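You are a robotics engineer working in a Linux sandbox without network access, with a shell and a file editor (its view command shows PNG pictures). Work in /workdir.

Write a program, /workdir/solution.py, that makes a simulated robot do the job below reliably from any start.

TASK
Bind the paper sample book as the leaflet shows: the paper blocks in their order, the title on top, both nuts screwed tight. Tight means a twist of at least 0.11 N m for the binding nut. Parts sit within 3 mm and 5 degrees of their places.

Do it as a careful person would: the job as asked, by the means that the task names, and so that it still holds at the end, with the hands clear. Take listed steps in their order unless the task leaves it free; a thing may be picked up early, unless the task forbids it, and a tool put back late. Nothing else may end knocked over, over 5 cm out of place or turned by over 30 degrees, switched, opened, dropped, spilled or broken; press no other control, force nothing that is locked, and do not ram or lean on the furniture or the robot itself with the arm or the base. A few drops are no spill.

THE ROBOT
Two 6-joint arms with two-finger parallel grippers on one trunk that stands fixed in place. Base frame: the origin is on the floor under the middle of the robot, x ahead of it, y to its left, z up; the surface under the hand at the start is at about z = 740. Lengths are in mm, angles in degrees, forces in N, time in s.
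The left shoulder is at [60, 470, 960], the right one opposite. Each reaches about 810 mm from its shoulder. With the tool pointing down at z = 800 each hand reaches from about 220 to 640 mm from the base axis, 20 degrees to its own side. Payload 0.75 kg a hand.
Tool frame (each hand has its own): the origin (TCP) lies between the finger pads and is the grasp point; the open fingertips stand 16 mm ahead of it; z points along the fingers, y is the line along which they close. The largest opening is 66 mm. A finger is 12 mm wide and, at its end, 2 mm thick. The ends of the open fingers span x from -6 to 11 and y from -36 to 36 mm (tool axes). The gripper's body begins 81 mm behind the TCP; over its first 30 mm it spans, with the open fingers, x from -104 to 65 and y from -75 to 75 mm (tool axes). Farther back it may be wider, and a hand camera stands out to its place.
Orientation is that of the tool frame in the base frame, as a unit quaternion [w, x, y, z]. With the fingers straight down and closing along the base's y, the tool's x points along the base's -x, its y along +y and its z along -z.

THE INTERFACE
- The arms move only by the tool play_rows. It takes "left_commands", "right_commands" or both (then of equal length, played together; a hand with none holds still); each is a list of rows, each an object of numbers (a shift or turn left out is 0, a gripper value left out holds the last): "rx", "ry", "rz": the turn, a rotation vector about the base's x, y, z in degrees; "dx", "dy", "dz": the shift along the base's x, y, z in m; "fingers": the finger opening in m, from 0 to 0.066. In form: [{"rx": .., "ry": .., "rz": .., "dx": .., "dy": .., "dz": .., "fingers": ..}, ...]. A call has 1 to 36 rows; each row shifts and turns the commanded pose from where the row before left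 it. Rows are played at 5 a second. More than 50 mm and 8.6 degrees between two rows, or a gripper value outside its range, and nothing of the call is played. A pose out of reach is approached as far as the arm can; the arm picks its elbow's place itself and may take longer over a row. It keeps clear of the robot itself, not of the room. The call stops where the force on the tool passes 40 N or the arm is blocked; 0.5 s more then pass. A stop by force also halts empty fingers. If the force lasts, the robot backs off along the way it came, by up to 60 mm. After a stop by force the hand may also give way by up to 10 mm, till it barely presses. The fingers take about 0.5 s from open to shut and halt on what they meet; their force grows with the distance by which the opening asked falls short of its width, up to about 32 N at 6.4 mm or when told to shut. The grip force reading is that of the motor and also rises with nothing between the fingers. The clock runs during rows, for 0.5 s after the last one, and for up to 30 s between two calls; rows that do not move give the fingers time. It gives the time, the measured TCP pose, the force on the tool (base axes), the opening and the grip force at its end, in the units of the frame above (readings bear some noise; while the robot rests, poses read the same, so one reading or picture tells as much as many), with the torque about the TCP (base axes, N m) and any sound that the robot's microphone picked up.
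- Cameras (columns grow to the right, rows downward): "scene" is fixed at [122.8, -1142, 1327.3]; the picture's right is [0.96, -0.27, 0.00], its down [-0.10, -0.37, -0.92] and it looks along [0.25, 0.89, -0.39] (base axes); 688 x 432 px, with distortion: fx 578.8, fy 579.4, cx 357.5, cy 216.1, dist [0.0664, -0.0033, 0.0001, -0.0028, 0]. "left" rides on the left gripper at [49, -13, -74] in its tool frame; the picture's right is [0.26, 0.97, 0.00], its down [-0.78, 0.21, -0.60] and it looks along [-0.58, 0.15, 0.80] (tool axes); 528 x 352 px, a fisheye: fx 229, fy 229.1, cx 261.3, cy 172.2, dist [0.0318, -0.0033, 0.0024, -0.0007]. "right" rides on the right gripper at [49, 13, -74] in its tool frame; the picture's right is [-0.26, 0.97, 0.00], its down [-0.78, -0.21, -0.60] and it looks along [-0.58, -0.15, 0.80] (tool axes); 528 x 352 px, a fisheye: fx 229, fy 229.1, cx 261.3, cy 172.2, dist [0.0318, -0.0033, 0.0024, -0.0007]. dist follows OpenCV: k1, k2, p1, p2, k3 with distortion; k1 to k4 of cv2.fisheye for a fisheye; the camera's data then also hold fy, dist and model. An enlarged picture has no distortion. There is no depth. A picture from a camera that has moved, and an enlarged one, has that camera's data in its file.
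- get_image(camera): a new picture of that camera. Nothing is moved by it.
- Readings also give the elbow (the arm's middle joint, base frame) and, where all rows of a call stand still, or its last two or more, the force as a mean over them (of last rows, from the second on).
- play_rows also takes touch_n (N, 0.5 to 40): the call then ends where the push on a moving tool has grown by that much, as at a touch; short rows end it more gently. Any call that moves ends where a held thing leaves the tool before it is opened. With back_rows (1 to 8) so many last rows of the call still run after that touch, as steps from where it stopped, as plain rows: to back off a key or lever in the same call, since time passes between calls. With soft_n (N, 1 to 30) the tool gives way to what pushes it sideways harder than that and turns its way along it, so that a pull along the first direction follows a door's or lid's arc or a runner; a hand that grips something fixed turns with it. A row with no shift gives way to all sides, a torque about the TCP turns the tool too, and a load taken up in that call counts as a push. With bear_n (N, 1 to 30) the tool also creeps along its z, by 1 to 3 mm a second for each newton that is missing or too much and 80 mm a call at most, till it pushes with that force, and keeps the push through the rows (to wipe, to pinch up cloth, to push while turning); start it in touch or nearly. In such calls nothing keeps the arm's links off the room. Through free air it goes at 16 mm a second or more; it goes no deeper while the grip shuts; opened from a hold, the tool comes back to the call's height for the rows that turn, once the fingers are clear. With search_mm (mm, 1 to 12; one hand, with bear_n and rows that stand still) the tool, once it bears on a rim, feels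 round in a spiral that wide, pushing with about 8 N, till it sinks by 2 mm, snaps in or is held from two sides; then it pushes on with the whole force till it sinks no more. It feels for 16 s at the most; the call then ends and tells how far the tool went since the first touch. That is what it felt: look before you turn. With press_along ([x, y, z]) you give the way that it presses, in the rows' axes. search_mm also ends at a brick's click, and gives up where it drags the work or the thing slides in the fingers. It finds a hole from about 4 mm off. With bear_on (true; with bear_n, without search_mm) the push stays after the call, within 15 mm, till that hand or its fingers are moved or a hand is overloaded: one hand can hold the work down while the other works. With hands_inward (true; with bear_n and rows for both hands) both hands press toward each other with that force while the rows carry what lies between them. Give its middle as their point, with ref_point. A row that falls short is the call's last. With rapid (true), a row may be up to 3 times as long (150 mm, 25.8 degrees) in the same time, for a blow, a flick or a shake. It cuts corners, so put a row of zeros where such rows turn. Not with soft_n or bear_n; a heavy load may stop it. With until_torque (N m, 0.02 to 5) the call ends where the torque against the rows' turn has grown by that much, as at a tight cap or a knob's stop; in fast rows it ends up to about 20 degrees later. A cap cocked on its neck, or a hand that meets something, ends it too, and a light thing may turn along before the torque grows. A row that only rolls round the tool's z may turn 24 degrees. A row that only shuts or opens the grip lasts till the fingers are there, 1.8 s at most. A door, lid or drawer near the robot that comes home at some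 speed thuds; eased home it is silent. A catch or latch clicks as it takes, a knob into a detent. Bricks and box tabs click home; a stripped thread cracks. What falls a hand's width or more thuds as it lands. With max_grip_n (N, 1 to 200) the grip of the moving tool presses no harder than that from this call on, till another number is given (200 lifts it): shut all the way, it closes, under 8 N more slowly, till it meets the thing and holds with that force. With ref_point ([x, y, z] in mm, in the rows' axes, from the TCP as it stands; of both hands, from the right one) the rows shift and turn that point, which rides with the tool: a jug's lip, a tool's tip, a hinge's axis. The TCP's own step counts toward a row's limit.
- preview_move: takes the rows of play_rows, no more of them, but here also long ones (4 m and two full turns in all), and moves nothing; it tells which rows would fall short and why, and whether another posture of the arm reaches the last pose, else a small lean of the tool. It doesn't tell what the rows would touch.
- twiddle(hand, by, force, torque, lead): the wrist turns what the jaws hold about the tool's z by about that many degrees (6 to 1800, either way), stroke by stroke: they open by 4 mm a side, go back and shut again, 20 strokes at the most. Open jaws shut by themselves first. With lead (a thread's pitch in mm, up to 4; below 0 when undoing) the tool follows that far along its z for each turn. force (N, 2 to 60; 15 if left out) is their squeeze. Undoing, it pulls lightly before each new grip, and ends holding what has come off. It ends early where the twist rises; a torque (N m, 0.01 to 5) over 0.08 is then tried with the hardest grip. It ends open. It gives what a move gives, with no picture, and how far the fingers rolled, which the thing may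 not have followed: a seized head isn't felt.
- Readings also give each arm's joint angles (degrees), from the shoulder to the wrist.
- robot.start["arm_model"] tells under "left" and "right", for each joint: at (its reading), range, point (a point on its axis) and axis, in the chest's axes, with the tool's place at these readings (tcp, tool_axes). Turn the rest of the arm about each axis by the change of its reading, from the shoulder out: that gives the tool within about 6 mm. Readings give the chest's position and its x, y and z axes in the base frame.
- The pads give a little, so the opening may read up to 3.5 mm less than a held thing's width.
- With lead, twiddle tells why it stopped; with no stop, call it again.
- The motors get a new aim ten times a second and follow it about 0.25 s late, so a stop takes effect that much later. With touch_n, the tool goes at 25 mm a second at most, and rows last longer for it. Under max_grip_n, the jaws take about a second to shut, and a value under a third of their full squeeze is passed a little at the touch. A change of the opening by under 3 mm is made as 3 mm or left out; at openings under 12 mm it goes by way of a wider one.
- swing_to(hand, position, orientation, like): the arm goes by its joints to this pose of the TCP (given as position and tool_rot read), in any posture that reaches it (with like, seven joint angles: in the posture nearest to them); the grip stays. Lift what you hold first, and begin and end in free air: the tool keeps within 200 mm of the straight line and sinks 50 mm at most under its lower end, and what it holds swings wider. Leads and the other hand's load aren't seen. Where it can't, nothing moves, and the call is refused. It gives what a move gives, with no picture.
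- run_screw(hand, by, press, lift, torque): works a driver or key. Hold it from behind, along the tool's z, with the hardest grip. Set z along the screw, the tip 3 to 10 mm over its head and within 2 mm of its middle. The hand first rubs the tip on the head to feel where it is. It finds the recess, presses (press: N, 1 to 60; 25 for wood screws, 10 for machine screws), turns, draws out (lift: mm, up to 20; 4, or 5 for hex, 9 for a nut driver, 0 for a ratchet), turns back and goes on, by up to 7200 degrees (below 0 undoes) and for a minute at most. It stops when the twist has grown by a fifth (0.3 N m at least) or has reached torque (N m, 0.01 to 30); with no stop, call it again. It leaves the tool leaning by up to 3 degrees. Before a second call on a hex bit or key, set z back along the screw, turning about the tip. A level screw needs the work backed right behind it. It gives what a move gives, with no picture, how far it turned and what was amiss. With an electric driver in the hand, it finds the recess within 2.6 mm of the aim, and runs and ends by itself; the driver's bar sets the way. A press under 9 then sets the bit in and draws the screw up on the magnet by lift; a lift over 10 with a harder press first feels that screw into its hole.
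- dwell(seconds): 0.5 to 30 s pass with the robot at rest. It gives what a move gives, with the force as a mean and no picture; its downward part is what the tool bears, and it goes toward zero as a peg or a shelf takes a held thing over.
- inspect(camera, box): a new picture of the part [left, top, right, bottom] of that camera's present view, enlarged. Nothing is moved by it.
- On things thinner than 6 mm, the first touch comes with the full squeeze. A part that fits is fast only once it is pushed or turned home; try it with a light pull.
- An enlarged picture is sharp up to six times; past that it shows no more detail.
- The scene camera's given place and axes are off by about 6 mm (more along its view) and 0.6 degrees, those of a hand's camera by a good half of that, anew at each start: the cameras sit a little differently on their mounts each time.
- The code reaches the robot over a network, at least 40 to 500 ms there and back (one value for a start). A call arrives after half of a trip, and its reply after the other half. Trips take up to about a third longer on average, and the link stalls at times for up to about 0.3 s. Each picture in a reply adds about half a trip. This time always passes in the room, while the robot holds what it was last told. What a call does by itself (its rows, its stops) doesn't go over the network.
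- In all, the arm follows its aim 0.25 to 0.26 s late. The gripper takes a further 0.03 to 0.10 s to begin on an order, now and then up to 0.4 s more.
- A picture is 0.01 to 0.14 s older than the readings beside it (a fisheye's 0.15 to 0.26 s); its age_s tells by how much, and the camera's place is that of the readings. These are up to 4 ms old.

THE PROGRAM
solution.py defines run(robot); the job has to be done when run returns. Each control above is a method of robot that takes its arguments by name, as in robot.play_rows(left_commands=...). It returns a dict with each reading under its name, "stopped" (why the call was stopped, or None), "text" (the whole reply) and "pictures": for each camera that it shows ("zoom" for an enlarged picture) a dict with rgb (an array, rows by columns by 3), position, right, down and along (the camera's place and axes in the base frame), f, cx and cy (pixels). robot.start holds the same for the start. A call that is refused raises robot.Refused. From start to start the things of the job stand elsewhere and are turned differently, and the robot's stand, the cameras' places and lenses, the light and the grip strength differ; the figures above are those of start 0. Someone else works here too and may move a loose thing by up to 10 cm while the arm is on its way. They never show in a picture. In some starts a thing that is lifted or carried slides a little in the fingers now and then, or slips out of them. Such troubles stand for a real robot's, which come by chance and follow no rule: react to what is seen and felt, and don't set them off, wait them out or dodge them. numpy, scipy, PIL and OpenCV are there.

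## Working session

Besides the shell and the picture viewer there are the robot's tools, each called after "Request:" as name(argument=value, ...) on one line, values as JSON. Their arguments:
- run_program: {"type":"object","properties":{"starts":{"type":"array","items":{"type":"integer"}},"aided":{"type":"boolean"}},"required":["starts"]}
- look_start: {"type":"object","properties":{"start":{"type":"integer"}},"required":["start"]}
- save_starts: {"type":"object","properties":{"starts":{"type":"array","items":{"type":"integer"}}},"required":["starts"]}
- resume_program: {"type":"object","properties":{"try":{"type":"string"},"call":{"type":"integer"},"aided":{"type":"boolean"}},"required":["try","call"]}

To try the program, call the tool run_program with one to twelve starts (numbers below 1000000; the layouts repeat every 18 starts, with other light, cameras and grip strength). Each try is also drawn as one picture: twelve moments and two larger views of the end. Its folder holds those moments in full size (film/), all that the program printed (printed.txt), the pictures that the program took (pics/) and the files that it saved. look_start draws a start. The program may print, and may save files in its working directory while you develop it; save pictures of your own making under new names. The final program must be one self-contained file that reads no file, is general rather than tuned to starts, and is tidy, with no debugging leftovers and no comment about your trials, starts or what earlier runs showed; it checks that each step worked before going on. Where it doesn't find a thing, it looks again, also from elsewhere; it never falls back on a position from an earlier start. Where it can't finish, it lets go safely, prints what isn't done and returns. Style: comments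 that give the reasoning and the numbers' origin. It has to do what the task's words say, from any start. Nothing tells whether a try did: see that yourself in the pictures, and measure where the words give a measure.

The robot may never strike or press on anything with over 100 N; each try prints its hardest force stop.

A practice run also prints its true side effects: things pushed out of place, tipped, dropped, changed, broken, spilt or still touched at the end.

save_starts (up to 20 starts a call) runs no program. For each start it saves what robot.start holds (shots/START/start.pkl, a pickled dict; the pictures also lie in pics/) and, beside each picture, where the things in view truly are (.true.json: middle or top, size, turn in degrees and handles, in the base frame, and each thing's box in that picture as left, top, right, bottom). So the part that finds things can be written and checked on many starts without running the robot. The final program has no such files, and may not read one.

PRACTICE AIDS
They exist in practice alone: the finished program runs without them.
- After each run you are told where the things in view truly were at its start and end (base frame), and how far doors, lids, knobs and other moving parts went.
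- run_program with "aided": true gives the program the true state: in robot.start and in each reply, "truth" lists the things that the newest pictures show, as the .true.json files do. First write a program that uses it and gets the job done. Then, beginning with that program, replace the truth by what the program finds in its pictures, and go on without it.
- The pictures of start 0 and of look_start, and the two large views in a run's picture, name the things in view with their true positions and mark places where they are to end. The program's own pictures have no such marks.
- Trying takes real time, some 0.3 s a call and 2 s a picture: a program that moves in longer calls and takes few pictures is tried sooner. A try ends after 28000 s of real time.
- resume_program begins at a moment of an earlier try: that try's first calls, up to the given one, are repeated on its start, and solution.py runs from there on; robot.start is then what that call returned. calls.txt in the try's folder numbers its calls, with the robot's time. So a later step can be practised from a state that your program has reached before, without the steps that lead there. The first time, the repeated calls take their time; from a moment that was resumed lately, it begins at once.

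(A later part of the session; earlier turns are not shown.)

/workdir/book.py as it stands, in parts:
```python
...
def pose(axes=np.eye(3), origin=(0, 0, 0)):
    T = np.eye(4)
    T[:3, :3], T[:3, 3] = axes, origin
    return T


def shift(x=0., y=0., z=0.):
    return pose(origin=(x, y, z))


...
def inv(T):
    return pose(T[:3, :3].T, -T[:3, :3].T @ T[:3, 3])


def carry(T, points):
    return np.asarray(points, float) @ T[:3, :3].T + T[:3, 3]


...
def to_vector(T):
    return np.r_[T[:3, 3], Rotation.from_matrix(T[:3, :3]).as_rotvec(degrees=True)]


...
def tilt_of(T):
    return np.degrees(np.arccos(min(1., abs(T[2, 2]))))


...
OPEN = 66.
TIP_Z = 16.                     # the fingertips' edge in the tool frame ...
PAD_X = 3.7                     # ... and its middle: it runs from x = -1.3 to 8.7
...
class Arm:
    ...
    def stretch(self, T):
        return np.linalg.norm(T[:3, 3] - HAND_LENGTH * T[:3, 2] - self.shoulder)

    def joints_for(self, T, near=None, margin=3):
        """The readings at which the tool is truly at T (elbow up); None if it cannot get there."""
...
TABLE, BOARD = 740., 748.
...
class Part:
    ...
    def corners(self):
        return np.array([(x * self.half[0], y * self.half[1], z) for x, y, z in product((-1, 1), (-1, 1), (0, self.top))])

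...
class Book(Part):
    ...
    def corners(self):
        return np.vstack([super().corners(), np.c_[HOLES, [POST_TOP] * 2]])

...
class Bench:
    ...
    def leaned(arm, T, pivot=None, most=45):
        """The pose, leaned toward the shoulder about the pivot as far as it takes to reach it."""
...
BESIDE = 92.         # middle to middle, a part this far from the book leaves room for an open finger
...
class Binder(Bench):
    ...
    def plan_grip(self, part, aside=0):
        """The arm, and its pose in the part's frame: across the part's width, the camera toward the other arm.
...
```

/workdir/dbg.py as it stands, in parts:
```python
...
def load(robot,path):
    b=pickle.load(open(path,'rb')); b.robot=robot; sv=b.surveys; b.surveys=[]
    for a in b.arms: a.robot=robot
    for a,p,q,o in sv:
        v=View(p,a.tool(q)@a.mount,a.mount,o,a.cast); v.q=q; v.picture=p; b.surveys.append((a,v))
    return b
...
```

```bash
cd /workdir && cat src/f_bind.py
```

```text
# ---------------------------------------------------------------- the layers

BOOK_YAW = -90.     # as the layers lie, holes away from the robot
NEAREST_SITE = 300.  # at x = 260 the hand that holds the book would meet the robot's trunk
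BESIDE = 92.         # middle to middle, a part this far from the book leaves room for an open finger
ASLANT = 12.         # a part that leans more than this is laid flat before it is threaded
EASY_STRETCH = 545.  # beyond this the arm is so straight that its height wavers by millimetres


def pinch(lean=0.):
    """The tool's pose about the middle of the fingertips' edge, its wrist leaned toward -x."""
    return turn(y=-lean) @ DOWN @ shift(-PAD_X, 0, -TIP_Z)


def above(T, height):
    """The tool's pose that much farther up, with the fingers staying in their planes."""
    up = np.array([0, 0, 1]) - T[2, 1] * T[:3, 1]
    return shift(*height * up / np.linalg.norm(up)) @ T


def inward(arm):
    """The turn from a part's frame, as it lies on the book, to one whose x points away from this arm."""
    return turn(z=90 - 90 * arm.sign)


def both_tips(fit):
    return fit.share > .85 and min(fit.matched[fit.outline[:, 0] * side > 0].sum() for side in (-1, 1)) >= 8


class Binder(Bench):
    """Threads the layers onto the posts."""

    def choose_site(self):
        """The free place on the table that both arms reach best. It lies between the loose parts,
        for there the table is sure to go on."""
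        corners = np.vstack([carry(part.pose, part.corners())[:, :2] for part in self.layers])
        self.survey(self.busy, corners[:, 0].min() - 10, corners[:, 1].mean() / 2)
        cells = np.stack(np.meshgrid(np.arange(150., 700, 5), np.arange(-300., 300, 5), TABLE), -1)[:, :, 0]
        bare = [COLOUR[name] for name in ('table', 'shaded table', 'white', 'room')]
        free = np.any([np.isin(view.sample(view.colours, view.pixels(cells), cv2.INTER_NEAREST), bare)
                       for arm, view in self.surveys], 0)
        free |= (abs(carry(inv(self.book.pose), cells)[..., :2]) < self.book.half + 25).all(2)
        free = ndimage.binary_closing(free, np.ones((2, 2)))
        hull = cv2.convexHull(corners.astype(np.float32))
        room = ndimage.binary_erosion(free, np.ones((33, 19)))      # the book, and some 18 mm all round
        places = [p for p in cells[room] if p[0] >= NEAREST_SITE and cv2.pointPolygonTest(hull, p[:2].tolist(), False) > 0]
        if not places:
            raise Trouble('there is no room for the book between the boards')
        best = min(places, key=lambda p: max(np.linalg.norm(p - arm.shoulder) for arm in self.arms))
        self.site = lying(*best, BOOK_YAW)

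    def locate(self, thing, arm):
        """Measures the thing from where the hand is; if it has gone, looks for it and returns False."""
        before, level = thing.pose, 1 if thing is self.book else 12
        if not self.sight(arm, thing, level):
            self.find(thing, len(self.surveys), level)
            return False
        return (abs(difference(thing.pose, before)) < (20, 20, 8, 5, 5, 10)).all()

    def plan_carry(self, site):
        """A grip on a post, and the way along which it brings the book nearest to the site."""
        book, start = self.book, self.book.pose
        lift = 0 if book.layers else 30         # with paper on it, it is too heavy for one post, and slides
        holes = [hole for hole, taken in zip(HOLES, book.nuts) if not taken]
        swing = wrap(yaw_of(site) - yaw_of(start))
        for share, lean in product((1, .5, 0), (0, 12, 24, 36)):
            count = int(abs(share * swing) // 30) + 2
            way = [lying(*start[:2, 3] + t * (site - start)[:2, 3], start[2, 3] + lift, yaw_of(start) + t * share * swing)
                   for t in np.linspace(0, 1, count)]
            plans = []
            for arm, hole, yaw in product(self.arms, holes, range(0, 360, 30)):
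                grip = shift(*hole, max(POST_TOP - 24, book.top + 2 + lean / 12)) @ turn(z=yaw) @ pinch(lean)
                stretch = max(arm.stretch(T @ grip) for T in way)
                poses = [T @ grip for T in (start, shift(z=65) @ start, *way)]
                if stretch < REACH - 15 and arm.can_reach(*poses):
                    joints = [arm.joints_for(T) for T in poses]
                    if abs(np.diff(joints, axis=0)).max() < 90:
                        plans.append((stretch + abs(np.array(joints)[:, 5]).max() / 2, arm, grip, way))
            if plans:
                return min(plans, key=lambda plan: plan[0])[1:]
        raise Trouble('the back cover is out of reach')

    def place_book(self, site, tolerance):
        """Brings the back cover to the site (in x, y and yaw), for neither arm reaches far past the middle."""
        book = self.book
        for _ in range(10):
            if (abs(difference(site, book.pose)[[0, 1, 5]]) < tolerance).all() or all(book.nuts):
                return
            arm = self.plan_carry(site)[0]
            self.hover(arm)
            if not self.locate(book, arm):
                continue
            planned, grip, way = self.plan_carry(site)
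            if planned is not arm:
                continue
            self.go(arm, shift(z=45) @ book.pose @ grip)
            arm.fingers(36)
            arm.move(shift(z=20) @ book.pose @ grip, 10)
            arm.move(book.pose @ grip, 10)
            with suppress(Slipped):
                if arm.close_on(book, 2 * POST_RADIUS):
                    for T in way:
                        arm.move(T @ inv(arm.held), 20)
                    book.pose = lying(*way[-1][:2, 3], book.pose[2, 3], yaw_of(way[-1]))
                    if not book.layers:
                        self.set_down(arm, book.pose)
            self.withdraw(arm, 36, 50)
            self.hover(arm)
            self.locate(book, arm)
        raise Trouble('the back cover cannot be brought within reach of both arms')

    @staticmethod
    def set_down(arm, place, beyond=3):
        """Lowers the load onto its place; the command goes a little farther, to be sure it rests."""
        arm.move(shift(z=10) @ place @ inv(arm.held), 8)
        arm.move(shift(z=-beyond) @ place @ inv(arm.held), 5)
        arm.load.pose = place

    def withdraw(self, arm, opening, height):
        arm.let_go(opening)
        self.lift(arm, height, 15)
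        if opening < OPEN:
            arm.fingers(OPEN)

    def clears(self, T):
        """Whether the open hand at this pose keeps off the posts, and its body off what lies on the boards."""
        posts = carry(inv(T) @ self.book.pose, [(*hole, z) for hole, z in product(HOLES, np.linspace(self.book.top, POST_TOP, 8))])
        posts[:, 1] = abs(posts[:, 1]) - OPEN / 2
        planes = ConvexHull(FINGER_HULL).equations
        return ((posts @ planes[:, :3].T + planes[:, 3]).max(1).min() > POST_RADIUS + 2
                and carry(T, BODY)[:, 2].min() > RISER + 12)

    def plan_grip(self, part, aside=0):
        """The arm, and its pose in the part's frame: across the part's width, the camera toward the other arm.

        To spare reach the hand leans toward its own side. For a far part it also rolls and turns
        toward the robot; rolled by over 6 degrees, one finger would miss a cover while the other
        stood on the board. If a fall has left the part leaning sideways, the hand stays up to 20
        degrees more upright than it, as far as the pads' friction allows.
        """
        slope, aslant = np.degrees(np.arcsin(part.pose[2, 1])), tilt_of(part.pose) > ASLANT
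        ease = np.clip(np.clip(slope, -15, 15) - slope, -20, 20)
        sink = max(.5, 6.5 - part.thickness) + part.half[1] * abs(np.sin(np.radians(ease)))      # below its underside
        over_posts = shift(z=POST_TOP) @ self.book.pose
        choices = [(lean, 0, 0, 0) for lean in (*range(0, 26, 5), -5, -10, -15)]
        choices += [(25, 15, 0, 0), (25, 30, 3, 0), (25, 45, 4, 2), (28, 45, 5, 4), (30, 48, 6, 7), (32, 48, 7, 10)]
        choices += [(lean, 0, 0, 180) for lean in (0, -10, -20) if aslant]      # spares the last joint
        arms = sorted(self.arms, key=lambda arm: np.linalg.norm(arm.shoulder - part.pose[:3, 3]))
        for arm, dodge, (lean, along, roll, skew) in product(arms, (0, 15, -15, 30, -30), choices):
            along += aside + dodge
            grip = (turn(x=ease) @ shift(z=roll / 3 - sink) @ turn(x=roll) @ inward(arm) @ shift(x=-along)
                    @ turn(z=skew * arm.sign) @ pinch(lean))
            T = part.pose @ grip
            if (abs(along) < part.half[0] - 8 and arm.stretch(T) < REACH - 8 and self.clears(T) and arm.can_reach(T, above(T, 45))
                    and (aslant or arm.can_reach(over_posts @ grip)
                         and (arm.stretch(over_posts @ grip) < EASY_STRETCH or lean >= 25))):
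                return arm, grip
        raise Trouble(f'the {part.name} is out of reach')

    @staticmethod
    def take(arm, part, grip):
        """Goes down round the part from just above it and shuts the fingers. Tells whether they hold it."""
        T, depth = part.pose @ grip, part.top - carry(grip, (PAD_X, 0, TIP_Z))[2]
        roll = abs(T[2, 1])
        if any(arm.move(above(T, height), 8) for height in (28, depth + 9)):
            return False
        if roll < .14:      # the fingers have 3 mm to spare, and one that lands on a cover's edge flips it over
            depth += 1 + roll * OPEN / 2
            arm.lower(above(T, depth), np.eye(4), 1, depth - 1)
            print('  pick lower', ' '.join('%.0f/%.1f' % t[:2] for t in arm.trace), 'push %.1f' % arm.trace[-1][2])
        else:
            arm.move(T, 8)
        print('  pick miss', difference(part.pose @ grip, arm.tool()), 'grip', to_vector(grip @ inv(pinch()))[:3], 'tilt %.0f %.0f' % (tilt_of(part.pose), tilt_of(arm.tool())))
        tips = carry(inv(part.pose) @ arm.tool(), [[(x, y, TIP_Z) for x in (PAD_X - 5, PAD_X + 5)] for y in (-OPEN / 2, OPEN / 2)])
        # A finger that stands on something would only push the part about.
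        if tips[..., 2].min(1).max() < part.top and arm.close_on(part, 2 * part.half[1]):
            arm.held[1, 3] = inv(grip)[1, 3]        # the fingers have pushed it to their middle
            return True

    def make_room(self, part):
        """Slides the book away from a part that has fallen so close beside it that no finger fits between."""
        x, y, z = carry(inv(self.book.pose), part.pose[:3, 3])
        if abs(x) < 85 and 50 < abs(y) < BESIDE - 14 and z < self.book.top - 6:
            self.place_book(self.book.pose @ shift(y=y - np.sign(y) * BESIDE), (10, 15, 10))

    def pick(self, part):
        for aside in (0, 0, 0, 12, -12, 24, -24):      # a rib or a neighbour may be in a finger's way
            self.make_room(part)
            arm, grip = self.plan_grip(part, aside)
            self.go(arm, above(part.pose @ grip, 45))
            if not self.locate(part, arm) or not arm.can_reach(part.pose @ grip) or not self.clears(part.pose @ grip):
                continue
            if self.take(arm, part, grip):
                return arm, grip
            self.withdraw(arm, OPEN, 45)
        raise Trouble(f'the {part.name} cannot be picked up')

    def put_aside(self, arm):
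        """Lays the part on the table beyond the book, where both arms reach it and it hides nothing."""
        place = self.book.pose @ shift(y=BESIDE)
        T = self.leaned(arm, place @ inv(arm.held), place[:3, 3])
        ends = np.vstack([carry(arm.held, arm.load.corners()), [(PAD_X, y, TIP_Z) for y in (-OPEN / 2, OPEN / 2)]])
        T = shift(z=TABLE - carry(T, ends)[:, 2].min()) @ T
        self.go(arm, self.raised(arm, T, 25), TRAVEL + 15)
        self.set_down(arm, T @ arm.held)

    @staticmethod
    def measure_load(arm, view):
        """Finds how the part lies in the fingers now. Tells whether it could."""
        part, expected = arm.load, arm.tool() @ arm.held
        for slides in ([(0, 0, 0)], product((0, -10, 10), (0, -7, 7), (0, -12, 12))):
            fit = max((Fit(view, expected @ shift(x, 0, z) @ turn(y=pitch), part.outline, (6, 3, 4, 5, 8, 3), 4)
                       for x, z, pitch in slides), key=lambda fit: fit.matched.sum())
            if fit.share > .8:
                print('  held change', to_vector(inv(expected) @ fit.pose), 'share %.2f' % fit.share)
                arm.held = inv(arm.tool()) @ fit.pose
                view.hide(fit.pose, part.corners() * 1.03)
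                return True
        print('  load not made out', fit.share)

    def viewpoint(self, arm, tried):
        """A new place for the load, in the book's frame, at which it and the fingers hide the tips least."""
        view, load = arm.preview(), arm.tool() @ arm.held
        view.hide(load, arm.load.corners() * 1.03)
        room = np.minimum(cv2.distanceTransform(view.clear, cv2.DIST_L2, 3), 4)     # in pixels; 4 are about 2 mm

        def rating(place):
            T = load @ shift(*-place)       # the book as it would then lie before the camera
            points = self.book.tips(carry(inv(T), view.eye), POST_TOP - 7)[:, :3]
            free = view.sample(room, view.pixels(carry(T, points))[None])[0]
            # The nearer it is to where it is going, the less the arm's errors change on the way.
            return min(free[points[:, 0] * side > 0].mean() for side in (-1, 1)) - np.linalg.norm(place[:2]) / 50
        places = np.array(list(product(range(-48, 49, 4), range(-34, -13, 2), [POST_TOP + 13])))
        return max((p for p in places if all(np.linalg.norm(p - done) > 5 for done in tried)
                    and arm.stretch(self.book.pose @ shift(*p) @ inv(arm.held)) < REACH + 15), key=rating, default=places[0])

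    def aim_at_posts(self, arm):
        """Holds the part beside the posts' tips, so that one picture shows both. Tells whether it did."""
        book, part, tried = self.book, arm.load, []
        for _ in range(4):
            tried.append(self.viewpoint(arm, tried))
            print('  viewpoint', tried[-1][:2])
            self.go(arm, self.leaned(arm, book.pose @ shift(*tried[-1]) @ inv(arm.held), most=10), TABLE + POST_TOP + 12)
            view = arm.look(np.vstack([carry(arm.tool() @ arm.held, part.corners() * 1.1), carry(book.pose, book.corners())]),
                            at_load=True)
            if not self.measure_load(arm, view):
                continue
            for x, y in product((0, -7, 7), repeat=2):      # a try that failed may have pushed the book
                rough = Fit(view, book.pose @ shift(x, y), book.outline, (5, 5, 2, .5, .5, 4), 4)
                fit = Fit(view, rough.pose, book.tips, (2, 2, 2, .3, .3, 2), 1.5)
                if both_tips(fit):
                    print('  tips', to_vector(inv(book.pose) @ fit.pose), 'share %.2f %.2f vis %.2f' % (rough.share, fit.share, fit.visible.mean()))
                    book.pose = fit.pose
                    return True
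            print('  no tips')

    def slide_down(self, arm):
        """Lowers the part along the posts. Returns how far below their tips it has got."""
        depth = arm.lower(self.book.pose @ shift(z=POST_TOP), arm.held, .6, POST_TOP - self.book.top - .5)
        print('  lower %.1f short' % (POST_TOP - self.book.top - depth), ' '.join('%.0f/%.1f' % t[:2] + 'S' * int(t[3]) for t in arm.trace), 'push %.1f' % arm.trace[-1][2])
        return depth

    def thread(self, arm):
        """Threads the part in the hand onto the posts and down to the stack. Tells whether it has."""
        self.lift(arm, 20)
        for _ in range(8):
            if not self.aim_at_posts(arm):
                break
            arm.move(self.book.pose @ shift(z=POST_TOP + 7) @ inv(arm.held), 10)
            if self.slide_down(arm) > 5:       # more than the fingers and the arm give when it rests on the tips
                arm.load.pose = arm.tool() @ arm.held
                return True
            self.lift(arm, 14)

    def view_book(self, arm, distance=195):
        """Brings the camera over the book, whose length then runs down the picture."""
        self.go(arm, self.overlook(arm, carry(self.book.pose, (0, 0, self.book.top)), distance,
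                                   yaw_of(self.book.pose @ inward(arm)), slant=.3))

    def check_book(self, arm):
        """Each arm has its own small errors, so it measures the book for itself."""
        for distance in (195, 195, 220, 180, 245, 205):
            if self.book.seen_by is not arm:
                self.view_book(arm, distance)
                if not self.locate(self.book, arm):
                    self.book.seen_by = None
                self.place_book(self.site, (35, 40, 20))
        if self.book.seen_by is not arm:
            raise Trouble('the book cannot be measured')

    def gap_below(self, arm, part):
        """How far above the stack the part is, if both posts go through it; else None."""
        book = self.book
        if not part.was_near(book.pose[:2, 3], 60):
            return None
        self.view_book(arm)
        view = arm.look(carry(book.pose, book.corners() * (1.25, 1.5, 1)))
        part.on_book = True
        for part.floor in (TABLE + book.top, TABLE + (book.top + POST_TOP) / 2):
            layer = next(filter(None, (part.measure(view, blob, 12) for blob in part.spot(view)[:2])), None)
            if layer:
                break
        part.on_book, part.floor = False, RISER
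        if not layer:
            return None
        part.pose = layer.pose
        T = part.pose @ turn(z=180 * (abs(wrap(yaw_of(part.pose) - yaw_of(book.pose))) > 90))
        x, y, z = carry(T, (*HOLES.mean(0), 0))
        foot = min(POST_TOP - 5, z - book.pose[2, 3] + part.thickness)
        posts = Fit(view, lying(x, y, book.pose[2, 3], yaw_of(T)) @ shift(*-HOLES.mean(0)),
                    lambda eye: book.tips(eye, foot), (1, 1, 3, .3, .3, 1), 2)
        if both_tips(posts):
            book.pose, book.seen_by = posts.pose, arm
        holes = carry(inv(book.pose) @ T, np.c_[HOLES, (0, 0)])
        print('  gaps', holes[:, 2] - book.top, 'off', (holes[:, :2] - HOLES).ravel(), 'shares %.2f %.2f' % (layer.share, posts.share), to_vector(posts.pose), 'tilt %.1f' % tilt_of(T))
        if abs(holes[:, :2] - HOLES).max() < 7 and holes[:, 2].max() < POST_TOP - 2:
            part.pose = T
            return holes[:, 2].max() - book.top

    def add_layer(self, part):
        book = self.book
        self.check_book(self.plan_grip(part)[0])
        for _ in range(12):
            arm, grip = self.pick(part)
            lost = False
            with suppress(Slipped):
                lost = tilt_of(part.pose) > ASLANT or not self.thread(arm)
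                if lost:
                    self.put_aside(arm)
            for _ in range(5):
                self.withdraw(arm, OPEN, max(20, TRAVEL - arm.tool()[2, 3] + TIP_Z))
                gap = self.gap_below(arm, part)
                if gap is None:
                    break
                if gap < 3.5:       # seated ones read within 2 mm, jammed ones over 5
                    return book.add(part)
                self.go(arm, above(part.pose @ grip, 45))
                with suppress(Slipped):
                    if self.take(arm, part, grip):
                        self.slide_down(arm)
            else:
                break
            if lost:
                book.seen_by = None
                self.check_book(arm)
            self.find(part, len(self.surveys), 12)
        raise Trouble(f'the {part.name} is not down on the stack')
```

```bash
cd /workdir && cat src/g_nuts.py src/h_run.py; cat dbg.py
```

```text
# ---------------------------------------------------------------- the nuts

# A nut in the tool frame: by the axis that the hand rolls about (the pads begin just behind it),
# its underside a little ahead of the fingertips.
NUT_HELD = shift(1.3, 0, TIP_Z - 3.7) @ DOWN
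NUT_WIDTH, NUT_OPENING = 20., 34.
# How far the hand leans at a nut. Past 35 degrees, or 45 toward the camera, its body comes down to the boards.
LEANS, WIDE_LEANS = range(-30, 31, 5), range(-45, 36, 5)
LOW_TRAVEL = TABLE + POST_TOP + 12
STROKE = (45., 165.)    # the last joint's angles between which the hand keeps clear of the other one
TIGHT = .11             # N m
SNUG = .045             # twice the twist of a nut that runs free


def post_of(arm):
    return int(arm.sign > 0)


class Fastener(Binder):
    """Screws the nuts on. Each arm does the post on its own side while the other holds the book."""

    def choose_shelves(self):
        """For each arm a clear place to put a nut down: on its board, between the two nearest parts."""
        self.shelves = {}
        for arm in self.arms:
            places = sorted((part.pose[:2, 3] for part in self.layers), key=lambda p: np.linalg.norm(p - arm.shoulder[:2]))
            self.shelves[arm] = (*np.mean(places[:2], 0), BOARD)

    def find_nut(self, nut, since=0):
        known = len(self.surveys)

        def recognise(view):
            places = [blob.centre for blob in nut.spot(view)]
            if len(self.surveys) > known and view is self.surveys[-1][1]:       # the hand is there now
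                for place in places:
                    nut.pose = shift(*place, BOARD + nut.top)
                    if self.sight(self.busy, nut):
                        return nut.pose, []
            return None, places
        nut.on_book, nut.floor = False, BOARD
        nut.pose = self.search(nut, recognise, since)

    def nut_on_book(self, arm, nut):
        """Looks for the nut on top of the book. Returns its place in the book's frame, or None."""
        book = self.book
        self.view_book(arm)
        view = arm.look(carry(book.pose, book.corners() * (1.15, 1.3, 1)))
        nut.on_book, nut.floor = True, book.pose[2, 3] + book.top
        for fit in filter(None, (nut.measure(view, blob) for blob in nut.spot(view))):
            place = carry(inv(book.pose), fit.pose[:3, 3])
            done = [np.linalg.norm(place[:2] - hole) < 12 for hole in HOLES[book.nuts]]
            print('  on book', place, '%.2f' % fit.share)
            if place[2] > book.top - 5 and not any(done):
                nut.pose = fit.pose
                return place

    @staticmethod
    def nut_grips(arm, nut):
        """The poses at which this arm can take the nut across its rim, as nearly from its top as may be."""
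        flat, grips = tilt_of(nut.pose) < 1, []
        facing = np.degrees(np.arctan2(nut.pose[1, 2], nut.pose[0, 2]))
        for yaw, lean in product(facing + np.arange(0, 360, 30), WIDE_LEANS if upset_of(nut.pose) > 110 else LEANS):
            grip = lying(*nut.pose[:3, 3], yaw) @ turn(y=-lean) @ inv(NUT_HELD)
            if lean or not flat:    # in the middle of the pads, their lower corner off the ground
                grip = shift(z=flat * 4 * np.sin(np.radians(abs(lean)))) @ grip @ shift(x=NUT_HELD[0, 3] - PAD_X)
            if arm.stretch(grip) < REACH - 8 and arm.can_reach(grip, grip @ shift(z=-40)):
                crosswise = abs(grip[:3, 1] @ nut.pose[:3, 2])      # such a grip has to twist it straight
                grips.append((upset_of(inv(nut.pose) @ grip @ DOWN) + 200 * crosswise, grip))
        least = min((askew for askew, grip in grips), default=0)
        return sorted((grip for askew, grip in grips if askew < least + 3), key=lambda grip: abs(arm.joints_for(grip)[5]))

    def pick_nut(self, arm, nut, attempt):
        """Each attempt comes at it with the hand turned another way. Tells whether it holds the nut."""
        grips, before = self.nut_grips(arm, nut), nut.pose
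        grip = grips[3 * attempt % len(grips)]
        self.go(arm, self.leaned(arm, grip @ shift(z=-40 - 12 * (attempt % 3))))
        arm.fingers(NUT_OPENING + 4)
        if not self.sight(arm, nut) or tilt_of(inv(before) @ nut.pose) > 15 or not self.nut_grips(arm, nut):
            return False
        print('  nut', nut.pose[:3, 3], nut.pose[:3, 2], 'moved', nut.pose[:3, 3] - before[:3, 3])
        grip = min(self.nut_grips(arm, nut), key=lambda other: abs(difference(other, grip)[3:]).sum())
        for height in (24, 12, 0):
            arm.move(grip @ shift(z=-height), 8)
        print('  nut miss', difference(grip, arm.tool()), 'lean %.0f' % tilt_of(grip))
        if arm.tool()[2, 3] - grip[2, 3] < 4.5 and arm.close_on(nut, NUT_WIDTH):
            self.lift(arm, 15)
            return True
        self.withdraw(arm, NUT_OPENING + 4, 30)

    def lay_flat(self, arm, place):
        """Puts the nut down there, its top as nearly up as the hand can; the rest of the way it tips by
        itself. One that lay upside down gets no farther than onto its rim, and needs a second go."""
        held, plans = arm.held, []
        for yaw, lean in product(range(0, 360, 30), WIDE_LEANS if held[2, 2] > 0 else range(-35, 31, 5)):
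            T = lying(*place, yaw) @ turn(y=-lean) @ DOWN @ shift(*-held[:3, 3])
            tilt = np.radians(tilt_of(T @ held))
            T = shift(z=5 * np.cos(tilt) + 9.5 * np.sin(tilt)) @ T      # its lowest edge is on the ground
            if arm.stretch(T) < REACH - 15 and arm.can_reach(T, self.leaned(arm, shift(z=30) @ T)):
                plans.append((upset_of(T @ held) + abs(lean) / 10 + abs(arm.joints_for(T) - arm.q)[5] / 50, T))
        if not plans:
            raise Trouble('there is no place to put the nut down')
        T = min(plans, key=lambda plan: plan[0])[1]
        print('  lay tilt %.0f lean %.0f' % (upset_of(T @ held), tilt_of(T)))
        arm.load.up = (T @ held)[:3, 2]
        self.go(arm, self.raised(arm, T, 30), LOW_TRAVEL)
        self.set_down(arm, T @ held, 1)
        self.withdraw(arm, NUT_OPENING + 4, 30)

    def aim_nut(self, arm):
        """Holds the nut beside its post, so that one picture shows both. Tells whether it did."""
        book, nut, hole = self.book, arm.load, HOLES[post_of(arm)]
        for back in (18, 24):
            tip = book.pose @ shift(*hole, POST_TOP) @ inward(arm)
            self.go(arm, lying(*tip[:3, 3], yaw_of(tip)) @ shift(-back, 0, 12) @ inv(NUT_HELD), LOW_TRAVEL - 6)
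            around = carry(tip, [(x, y, -10) for x, y in product((-25, 25), repeat=2)])
            view = arm.look(np.vstack([carry(arm.tool() @ arm.held, nut.corners()), around]), at_load=True)
            fit = max((Fit(view, arm.tool() @ shift(x, 0, z) @ arm.held, nut.outline, (3, 3, 3, 8, 8, .1), 2.5)
                       for x, z in product((0, -3, 3), (0, 4))), key=lambda fit: fit.share + fit.clarity)
            print('  held', carry(inv(arm.tool()), fit.pose[:3, 3]), 'tilt %.1f share %.2f %.2f' % (tilt_of(inv(arm.tool()) @ fit.pose), fit.share, fit.clarity))
            if fit.share < .8:
                continue
            arm.held = inv(arm.tool()) @ fit.pose
            view.hide(fit.pose, nut.corners())
            for x, y in product((0, -7, 7), repeat=2):
                rough = Fit(view, book.pose @ shift(x, y), book.outline, (5, 5, 2, .5, .5, 4), 4)
                post = Fit(view, rough.pose @ shift(*hole), lambda eye: post_outline(eye, (0, 0), book.top),
                           (1, 1, .3, .2, .2, .1), 1.2)
                if rough.share > .75 and post.share > .8 and post.visible.mean() > .7:
                    print('  rough', to_vector(inv(book.pose) @ rough.pose), '%.2f' % rough.share, 'post', to_vector(inv(rough.pose @ shift(*hole)) @ post.pose)[:3], '%.2f' % post.share)
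                    book.pose = post.pose @ shift(*-hole)
                    return True
            print('  no post')

    def set_nut_on(self, arm):
        """Slips the nut over its post's tip and lets go. Tells whether it has."""
        for _ in range(6):
            if not self.aim_nut(arm) or tilt_of(inv(arm.held)) > 15:
                return False
            mouth = arm.held @ shift(z=-arm.load.top)
            gate = lying(*carry(self.book.pose, (*HOLES[post_of(arm)], POST_TOP)), yaw_of(arm.tool() @ mouth))
            arm.move(shift(z=7) @ gate @ inv(mouth), 10)
            depth = arm.lower(gate, mouth, .5, 7)
            print('  nut depth %.1f' % depth, ' '.join('%.0f/%.1f' % t[:2] for t in arm.trace), 'push %.1f' % arm.trace[-1][2])
            if depth > 2.8:     # it slides on by 4.6 mm before the thread begins
                self.withdraw(arm, NUT_OPENING, 30)
                return True
            self.lift(arm, 14)

    def bring_nut(self, arm, nut):
        """Gets the nut onto this arm's post. One that it cannot take upright is first laid flat near by."""
        book, post = self.book, post_of(arm)
        for attempt in range(12):
            self.check_book(arm)
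            taker = arm if self.nut_grips(arm, nut) else arm.other
            if not self.nut_grips(taker, nut):
                raise Trouble('a nut is out of reach')
            near_book = False
            try:
                if not self.pick_nut(taker, nut, attempt):
                    near_book = nut.on_book
                elif taker is not arm:      # both arms reach the table just beyond the book
                    self.lay_flat(taker, (*carry(book.pose, (0, 75, 0))[:2], TABLE))
                elif tilt_of(arm.held) > 3:
                    self.lay_flat(arm, self.shelves[arm])
                elif self.set_nut_on(arm):
                    near_book = True
                else:
                    self.lay_flat(arm, self.shelves[arm])
                    book.seen_by = None
            except Slipped as slip:
                print(' ', slip)
                near_book = True
            place = self.nut_on_book(arm, nut) if near_book else None
            if place is None:
                self.find_nut(nut, len(self.surveys))
            elif np.linalg.norm(place[:2] - HOLES[post]) < 7 and upset_of(nut.pose) < 1:
                book.nuts[post] = True
                return
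        raise Trouble('a nut cannot be set on its post')

    def hold_book(self, arm):
        """Grips the book across its width at this arm's end, the hand leaned out of the other's way.
        Unheld, it would turn with the nut from about 0.06 N m on."""
        book = self.book
        for _ in range(4):
            book.seen_by = None
            self.check_book(arm)
            grip = book.pose @ shift(z=book.top - 11) @ inward(arm) @ shift(x=-46) @ pinch(42)
            self.go(arm, shift(z=45) @ grip)
            for height in (28, 17, 0):
                arm.move(shift(z=height) @ grip, 8)
            print('  hold', difference(grip, arm.tool())[:3])
            if arm.tool()[2, 3] - grip[2, 3] < 5:
                arm.fingers(0)
                if abs(arm.opening - 2 * book.half[1]) < 5:
                    return
            self.withdraw(arm, OPEN, 45)
        raise Trouble('the book cannot be held')

    def reach_round(self, arm, nut, start):
        """Sees to it that the open fingers stand round the nut, their tips just off the cover."""
        for attempt in range(8):
            if not self.sight(arm, nut, 0) and not self.sight(arm, nut, 0, 45):
                raise Trouble('the nut is not to be seen on its post')
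            seat = np.r_[nut.pose[:2, 3], min(nut.pose[2, 3], nut.floor + nut.top)]
            miss = carry(inv(arm.tool() @ NUT_HELD), seat)
            print('  round', nut.pose[:3, 3] - (0, 0, nut.floor + nut.top), 'miss', miss)
            if arm.anchored and (abs(miss) < np.array([2.5, 3, 2.2]) + attempt / 4).all():
                return
            goal = lying(*seat, yaw_of(arm.tool(np.r_[arm.q[:5], start]))) @ inv(NUT_HELD)
            if not arm.anchored:
                self.lift(arm, 40, 15)
                arm.anchor()
            arm.move(shift(z=max(14, arm.tool()[2, 3] - goal[2, 3] - 8)) @ goal, 10)
            arm.move(shift(z=9) @ goal, 10)
            arm.lower(shift(z=4) @ goal, np.eye(4), .8, 3)
        raise Trouble('the fingers cannot be set round the nut')

    @staticmethod
    def stroke(arm, start, end, gently):
        """One turn of the wrist and back; a gentle one goes in four parts, and ends early at a tight
        nut. Returns the twist that it met last, or None if it lost the nut."""
        def twist():
            return arm.reply[arm.side + '_wrist_torque'][2]
        way, opening = np.sign(end - start), 0
        for mark in np.linspace(start, end, 5)[1 if gently else 4:]:
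            stopped, twists, opening = arm.roll(mark - 12 * way, opening), [twist()], None
            if gently or twists[0] > SNUG - .01:        # a reading scatters by 0.018 N m, so five are taken
                for angle in mark - way * np.array([9, 6, 3, 0]):
                    stopped = stopped or arm.roll(angle)
                    twists.append(twist())
            print(' %.3f/%d' % (np.mean(twists), len(twists)), end='')
            if stopped or np.mean(twists) >= TIGHT:
                break
        holds = abs(arm.opening - NUT_WIDTH) < 3
        print(' g%.0f,' % arm.reply[arm.side + '_gripper_force'] if gently else ',', end='')
        arm.fingers(NUT_OPENING) if stopped else arm.roll(start, NUT_OPENING)
        return np.mean(twists) if holds and not stopped else None

    def tighten(self, arm, nut):
        """Screws the nut down, and tells whether it took the thread. Only the last joint moves, so the
        nut keeps to its axis by itself.

        The twist grows to about 0.09 N m over the last half turn. Then the nut stops dead and the
        pads slide on it, at 0.12 to 0.19 N m by the strength of the grip. That rolls it out of
        them, so the last strokes are short, and the fingers are set anew for each.
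        """
        start, end = STROKE[::-arm.sign]
        yaw = yaw_of(self.book.pose @ inward(arm))
        self.hold_book(arm.other)
        self.travel(arm, lying(*nut.pose[:3, 3], yaw) @ shift(z=28) @ inv(NUT_HELD))
        arm.roll(start, NUT_OPENING)
        twist, snug, proofs, hard, idle = None, False, 0, 0, 0
        for count in range(60):     # the thread takes some 22 strokes
            if twist is None or twist > SNUG or snug or count % 6 == 0:
                self.reach_round(arm, nut, start)
                seated = nut.pose[2, 3] < nut.floor + nut.top + 2.5
                snug = seated and (snug if twist is None else twist > SNUG)
            twist = self.stroke(arm, start, end, snug)
            met = twist if seated and twist is not None else 0
            # Friction in the wrist can add 0.03 N m to a reading. So a twist just over the mark counts
            # as tight only when it has lasted for more strokes than that last half turn takes.
            proofs += 3 if met >= TIGHT + .03 else 1 if met >= TIGHT else 0
            hard += met > .085
            idle += seated and twist is not None and twist < SNUG
            loose = idle > 16 and not hard      # 12 strokes at most bring it from there to the cover
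            if met >= TIGHT and proofs >= 7 or hard > 16 or loose:
                break
        print('\n  proofs', proofs)
        for each in (arm, arm.other):
            self.withdraw(each, min(OPEN, each.opening + 10), 45)
            self.park(each)
        self.busy, self.book.seen_by = None, None
        if not proofs and not loose:        # the other nut can be done all the same
            self.undone.append(f'tightening the {arm.side} nut to {TIGHT} N m')
        return not loose

    def add_nut(self):
        nut = Nut()
        self.find_nut(nut)
        arm = min((arm for arm in self.arms if not self.book.nuts[post_of(arm)]),
                  key=lambda arm: np.linalg.norm(arm.shoulder - nut.pose[:3, 3]))
        self.check_book(arm)
        over_post = self.book.pose @ shift(*HOLES[post_of(arm)], POST_TOP + 12) @ inv(NUT_HELD)
        if arm.stretch(over_post) > REACH - 10 or self.book.pose[0, 3] < NEAREST_SITE - 20:
            self.place_book(self.site, (6, 6, 6))
        for _ in range(3):
            self.bring_nut(arm, nut)
            if self.tighten(arm, nut):
                return
            self.check_book(arm)
            self.book.nuts[post_of(arm)] = False
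            nut.pose, nut.up = nut.pose @ DOWN, np.array([0., 0., -1.])     # it has to be turned over
        raise Trouble('a nut does not take the thread')


# ---------------------------------------------------------------- the job

class Job(Fastener):
    def prepare(self):
        for arm in self.arms:
            arm.anchor()
            self.park(arm)
        for part in self.layers + [self.book]:
            self.find(part)
        for arm in self.arms:
            self.calibrate(arm)
        self.reconcile()
        self.choose_site()
        self.choose_shelves()
        self.place_book(self.site, (15, 15, 10))

    def look_over(self):
        """A last look at the whole: the title on top, and a nut down on the cover at each post."""
        arm, book, nut = self.arms[0], self.book, Nut()
        self.check_book(arm)
        nut.on_book, nut.floor = True, book.pose[2, 3] + book.top
        for hole in HOLES:
            nut.pose = book.pose @ shift(*hole, book.top + nut.top)
            if not self.sight(arm, nut, 0) or nut.pose[2, 3] > nut.floor + nut.top + 3:
                raise Trouble('a nut is not to be seen down on the cover')
            print('  last', carry(inv(book.pose), nut.pose[:3, 3]))

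    def steps(self):
        return [('laying the back cover ready', self.prepare),
                *[(f'threading the {part.name}', partial(self.add_layer, part)) for part in self.layers],
                ('screwing on the first nut', self.add_nut), ('screwing on the second nut', self.add_nut),
                ('looking the book over', self.look_over)]

    def clear_hands(self):
        """Puts back what a hand still holds, lets go and takes both hands away."""
        for arm in sorted(self.arms, key=lambda arm: arm is not self.busy):
            with suppress(Trouble, self.robot.Refused):
                if arm.load:
                    self.travel(arm, shift(z=25) @ arm.load.pose @ inv(arm.held))
                    self.set_down(arm, arm.load.pose)
            with suppress(Trouble, self.robot.Refused):
                if arm.opening < OPEN - 5 or arm.load:
                    self.withdraw(arm, min(OPEN, arm.opening + 12), 45)
            with suppress(Trouble, self.robot.Refused):
                self.park(arm)


def run(robot):
    job = Job(robot)
    steps = job.steps()
    try:
        while steps:
            steps[0][1]()
            steps.pop(0)
    except (Trouble, robot.Refused) as trouble:
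        print(f'Stopped: {trouble}.')
    job.clear_hands()
    undone = job.undone + [name for name, step in steps]
    print(f'Not done: {", ".join(undone)}.' if undone else 'The book is bound, and both nuts are tight.')
import pickle,sys,importlib
sys.path.insert(0,'/workdir')
import book; importlib.reload(book)
from book import *
np.set_printoptions(precision=2,suppress=True,linewidth=200)
LOG=[]
_look=Arm.look
def look(self,*a,**k):
    v=_look(self,*a,**k)
    LOG.append(dict(side=self.side,q=v.q,pic=v.picture,opening=self.opening,camera=v.camera,mount=self.mount,cast=self.cast,tag=TAG[0],t=self.reply['t'])); return v
TAG=['']
Arm.look=look
PLAY=[]
_play=Arm.play
def play(self,c,*a,**k):
    q0=self.q.copy(); r=_play(self,c,*a,**k)
    PLAY.append(dict(side=self.side,q0=q0,q=self.q.copy(),qc=c[-1].copy() if len(c) else None,n=len(c),tag=TAG[0],stopped=r,F=self.reply[self.side+'_wrist_force'],M=self.reply[self.side+'_wrist_torque'],t=self.reply['t'])); return r
Arm.play=play
def save(b,name):
    rs=(b.robot,b.surveys); b.robot=None; sv=[(a,v.picture if hasattr(v,'picture') else a.lens,v.q,66) for a,v in b.surveys]; b.surveys=sv
    for a in b.arms: a.robot=None
    ex={k:b.__dict__.pop(k) for k in('mount_fit','sightings') if k in b.__dict__}
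    pickle.dump(b,open(name+'.pkl','wb'))
    b.robot,b.surveys=rs
    for a in b.arms: a.robot=b.robot
def load(robot,path):
    b=pickle.load(open(path,'rb')); b.robot=robot; sv=b.surveys; b.surveys=[]
    for a in b.arms: a.robot=robot
    for a,p,q,o in sv:
        v=View(p,a.tool(q)@a.mount,a.mount,o,a.cast); v.q=q; v.picture=p; b.surveys.append((a,v))
    return b
def dump(**k): pickle.dump(dict(log=LOG,play=PLAY,**k),open('log.pkl','wb'))
N=[0]
class Count:
    def __init__(s,r): s.r=r; s.start=r.start; s.Refused=r.Refused
    def __getattr__(s,k):
        f=getattr(s.r,k)
        def g(*a,**kw):
            N[0]+=1; out=f(*a,**kw)
            if out.get('stopped'): print('   [stopped %d %s: %s]'%(N[0],k,out['stopped']))
            ex=[l for l in out['text'].split('\n') if k in('play_rows','dwell','swing_to') and 'joints allow' not in l and not l.startswith(('t:','left_','right_','chest','stopped'))]
            if ex: print('   [%d %s]'%(N[0],ex))
            return out
        return g
def calls(): return 'call %d'%N[0]
def verdict(robot):
    """compact truth check (aided runs only)"""
    r=robot.get_image(camera='scene'); T=r.get('truth')
    if not T: return 'unaided'
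    B=[t for t in T if t['name']=='back cover']
    if not B: return 'no back cover'
    key='yaw'
    F=inv(lying(*B[0]['centre'][:2],740,B[0][key])); out=[]
    for t in T:
        if any(w in t['name'] for w in('block','front','nut')):
            p=carry(F,t['centre']); out.append('%s %.0f,%.0f,%.1f/%.0f'%(t['name'][:3],*p,wrap(t[key]-B[0][key])))
    return '; '.join(out)

_sight=Bench.sight
def sight(self,arm,part,*a,**k):
    f=_sight(self,arm,part,*a,**k)
    if not f: print('   (no sight of %s in pic %d)'%(part.name,len(LOG)-1))
    elif f.share<.88: print('   (weak sight of %s in pic %d: %.2f)'%(part.name,len(LOG)-1,f.share))
    return f
Bench.sight=sight
```

```bash
cd /workdir && ls runs/ | tail -15; ls runs/054* | head -30; d=$(ls -d runs/*054*71* runs/054/*71* 2>/dev/null | head -1); echo $d; ls $d; tail -40 $d/out.txt
```

```text
051_start55
052_start55
053_start55
054_start63
054_start64
054_start65
054_start66
054_start67
054_start68
054_start69
054_start70
054_start71
054_start72
054_start73
054_start74
runs/054_start63:
calls.txt
film
film.png
log.pkl
out.txt
pics
printed.txt
s0.pkl
s1.pkl
s2.pkl
s3.pkl
s4.pkl
s5.pkl
s6.pkl
s7.pkl
s8.pkl
s9.pkl
solution.py

runs/054_start64:
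calls.txt
film
film.png
log.pkl
out.txt
pics
printed.txt
s0.pkl
s1.pkl
runs/054_start71
calls.txt
film
film.png
log.pkl
out.txt
pics
printed.txt
s0.pkl
solution.py
== laying the back cover ready call 0 pic 0 real 0 cpu 0
   (weak sight of yellow block in pic 16: 0.87)
  reconcile [ 1.67 -0.89] [ 0.05 -0.17  0.6   0.67 -0.36]
== threading the blue block call 84 pic 35 real 210 cpu 11
  pick lower 8/2.3 8/0.9 7/0.7 7/0.6 4/0.9 1/1.0 1/0.7 0/0.5 -4/3.3 -7/1.1 -10/1.2 push 0.7
  pick miss [ 0.39  0.28  0.44  0.73 -0.28 -0.18] grip [ 0.  -0.  -0.5] tilt 0 19
  viewpoint [-28. -20.]
   [stopped 107 play_rows: stopped in row 10 (right hand): the held thing left the tool; the commanded pose is now the measured one]
  pick lower 6/3.8 7/0.3 7/0.4 4/0.3 4/0.5 2/0.6 -1/1.8 -4/2.8 -6/0.6 -9/1.0 push 2.8
  pick miss [-0.31  1.22  0.98  0.33  0.28 -0.17] grip [ 0.  -0.  -0.5] tilt 3 17
  viewpoint [-32. -20.]
  held change [ 0.39 -0.03  0.26  0.04 -0.11 -0.34] share 1.00
  no tips
  viewpoint [-24. -18.]
  held change [-0.03 -0.02 -0.02  0.01 -0.02 -0.  ] share 1.00
  no tips
  viewpoint [-16. -16.]
  held change [ 0.01 -0.    0.   -0.02  0.01  0.  ] share 1.00
  no tips
  viewpoint [-36. -24.]
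  held change [ 0.    0.02 -0.02 -0.04  0.01  0.01] share 1.00
  no tips
Traceback (most recent call last):
  File "solution.py", line 9, in run
    TAG[0]='nut%d'%(k-7) if k>6 else name.split()[2]; print('==',name,calls(),'pic',len(LOG),'real %.0f cpu %.0f'%(time.time()-t0,time.process_time())); step(); save(b,'s%d'%k)
                                                                                                                                                         ~~~~^^
  File "/workdir/book.py", line 1332, in add_layer
    self.put_aside(arm)
    ~~~~~~~~~~~~~~^^^^^
  File "/workdir/book.py", line 1208, in put_aside
    self.set_down(arm, T @ arm.held)
    ~~~~~~~~~~~~~^^^^^^^^^^^^^^^^^^^
  File "/workdir/book.py", line 1119, in set_down
    arm.move(shift(z=-beyond) @ place @ inv(arm.held), 5)
    ~~~~~~~~^^^^^^^^^^^^^^^^^^^^^^^^^^^^^^^^^^^^^^^^^^^^^
  File "/workdir/book.py", line 496, in move
    raise Trouble(f'the {self.side} arm cannot reach {goal[:3, 3].round()}')
book.Trouble: the right arm cannot reach [466.  25. 751.]
V2 unaided
END FAIL threading the blue block: Trouble('the right arm cannot reach [466.  25. 751.]') call 158 real 354
```

```bash
cd /workdir && cat > d70.py <<'E'
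import sys,pickle; sys.path.insert(0,'/workdir')
from dbg import *
import glob
for run in sorted(glob.glob('runs/054_*')):
  b=pickle.load(open(run+'/s0.pkl','rb'))
  print(run, to_vector(b.book.pose))
  for part in b.layers[:1]+b.layers[-1:]:
   try: arm,grip=b.plan_grip(part)
   except Exception as e: print(e); continue
   arm.held=inv(grip); arm.load=part
   place=b.book.pose@shift(y=BESIDE)
   T=b.leaned(arm,place@inv(arm.held),place[:3,3])
   ends = np.vstack([carry(arm.held, arm.load.corners()), [(PAD_X, y, TIP_Z) for y in (-OPEN / 2, OPEN / 2)]])
   T = shift(z=TABLE - carry(T, ends)[:, 2].min()) @ T
   for dz in (0,-3):
     U=shift(z=dz)@T
     print('  ',part.name,arm.side,'stretch %.0f'%arm.stretch(U), arm.joints_for(U,margin=-20), 'tilt %.0f'%tilt_of(U@arm.held))
print(arm.limits.T)
E
OMP_NUM_THREADS=1 timeout 300 python d70.py
```

```text
runs/054_start63 [325.53   5.93 740.93   0.06  -0.02 -90.69]
   blue block right stretch 591 [ 51.06  66.93  36.15   3.27  77.49 148.22] tilt 0
   blue block right stretch 591 [ 51.06  67.24  36.13   3.27  77.22 148.22] tilt 0
   front cover right stretch 591 [ 51.06  66.93  36.15   3.27  77.5  148.22] tilt 0
   front cover right stretch 591 [ 51.06  67.24  36.13   3.27  77.22 148.22] tilt 0
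runs/054_start64 [365.35   0.92 740.     0.24   0.27 -88.75]
   blue block right stretch 597 [ 47.55  69.39  31.34   4.35  76.88 133.38] tilt 1
   blue block right stretch 597 [ 47.55  69.7   31.31   4.35  76.61 133.37] tilt 1
   front cover right stretch 597 [ 47.55  69.49  31.27   4.35  76.86 133.38] tilt 1
   front cover right stretch 597 [ 47.55  69.8   31.23   4.35  76.59 133.37] tilt 1
runs/054_start65 [416.09   4.95 741.22   0.17   0.22 -89.28]
   blue block right stretch 597 [ 39.38  70.53  31.49  21.61  66.02 125.29] tilt 1
   blue block right stretch 597 [ 39.38  70.87  31.37  21.64  65.8  125.22] tilt 1
   front cover right stretch 548 [ 35.64  56.2   61.93  29.09  46.6  113.46] tilt 0
   front cover right stretch 548 [ 35.64  56.55  61.86  29.21  46.35 113.29] tilt 0
runs/054_start66 [300.     0.99 739.02   0.03   0.11 -89.96]
   blue block right stretch 573 [ 55.04  60.48  49.32  -3.32  72.03 142.14] tilt 0
   blue block right stretch 573 [ 55.04  60.79  49.31  -3.32  71.73 142.14] tilt 0
   front cover right stretch 573 [ 55.04  60.48  49.32  -3.32  72.03 142.14] tilt 0
   front cover right stretch 573 [ 55.04  60.79  49.3   -3.32  71.74 142.14] tilt 0
runs/054_start67 [336.05  43.73 737.2    0.61   0.25 -89.36]
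   blue block right stretch 584 [ 51.9   64.74  42.46   9.6   59.52 135.13] tilt 1
   blue block right stretch 584 [ 51.9   65.06  42.41   9.62  59.26 135.07] tilt 1
   front cover right stretch 584 [ 51.9   64.76  42.44   9.6   59.53 135.13] tilt 1
   front cover right stretch 584 [ 51.9   65.08  42.39   9.62  59.26 135.08] tilt 1
runs/054_start68 [335.1   -1.44 740.47   0.11   0.05 -89.89]
   blue block right stretch 592 [ 51.38  66.72  36.31   1.92  76.09 140.63] tilt 0
   blue block right stretch 592 [ 51.38  67.03  36.28   1.92  75.81 140.63] tilt 0
   front cover right stretch 592 [ 51.38  66.73  36.3    1.92  76.09 140.63] tilt 0
   front cover right stretch 592 [ 51.38  67.03  36.28   1.92  75.81 140.63] tilt 0
runs/054_start69 [359.75   2.42 739.43   0.13   0.03 -90.66]
   blue block right stretch 595 [ 48.75  68.42  33.28   3.08  72.78 137.97] tilt 0
   blue block right stretch 595 [ 48.75  68.72  33.24   3.09  72.51 137.95] tilt 0
   front cover right stretch 595 [ 48.75  68.42  33.27   3.08  72.78 137.97] tilt 0
   front cover right stretch 595 [ 48.75  68.73  33.24   3.08  72.51 137.96] tilt 0
runs/054_start70 [375.79  -0.62 741.5   -0.24   0.09 -90.  ]
   blue block right stretch 592 [ 45.97  67.14  36.33   8.04  70.72 133.88] tilt 0
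   blue block right stretch 592 [ 45.97  67.45  36.29   8.05  70.45 133.84] tilt 0
   front cover right stretch 592 [ 45.97  67.14  36.34   8.04  70.71 133.88] tilt 0
   front cover right stretch 592 [ 45.97  67.45  36.3    8.05  70.45 133.84] tilt 0
runs/054_start71 [375.69  35.32 741.1    0.04  -0.11 -90.17]
   blue block right stretch 591 [ 47.32  67.71  37.27  13.71  59.8  129.55] tilt 0
   blue block right stretch 591 [ 47.32  68.04  37.18  13.75  59.56 129.47] tilt 0
   front cover right stretch 591 [ 47.32  67.71  37.26  13.71  59.8  129.55] tilt 0
   front cover right stretch 591 [ 47.32  68.04  37.18  13.75  59.56 129.47] tilt 0
runs/054_start72 [301.07  -3.16 744.51  -0.26  -0.29 -90.56]
   blue block right stretch 571 [ 54.9   59.78  50.61  -0.03  68.71 146.08] tilt 0
   blue block right stretch 571 [ 54.9   60.09  50.59  -0.03  68.41 146.08] tilt 0
   front cover right stretch 571 [ 54.9   59.78  50.62  -0.03  68.7  146.08] tilt 0
   front cover right stretch 571 [ 54.9   60.09  50.6   -0.03  68.41 146.08] tilt 0
runs/054_start73 [370.85   0.29 742.73  -0.16  -0.04 -89.48]
   blue block right stretch 590 [ 47.02  66.29  38.11   5.88  70.21 130.38] tilt 0
   blue block right stretch 590 [ 47.02  66.6   38.07   5.89  69.94 130.34] tilt 0
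   front cover right stretch 590 [ 47.02  66.29  38.12   5.88  70.21 130.38] tilt 0
   front cover right stretch 590 [ 47.02  66.6   38.08   5.89  69.94 130.34] tilt 0
runs/054_start74 [360.59  -1.05 743.4    0.53   0.3  -89.37]
   blue block right stretch 594 [ 46.42  67.79  34.22  10.12  73.48 138.03] tilt 1
   blue block right stretch 594 [ 46.42  68.09  34.19  10.12  73.21 138.01] tilt 1
   front cover right stretch 594 [ 46.42  67.8   34.2   10.12  73.49 138.03] tilt 1
   front cover right stretch 594 [ 46.42  68.11  34.17  10.12  73.22 138.01] tilt 1
[[-175. -104.    2. -175. -105. -175.]
 [ 175.   70.  178.  175.  126.  175.]]
```

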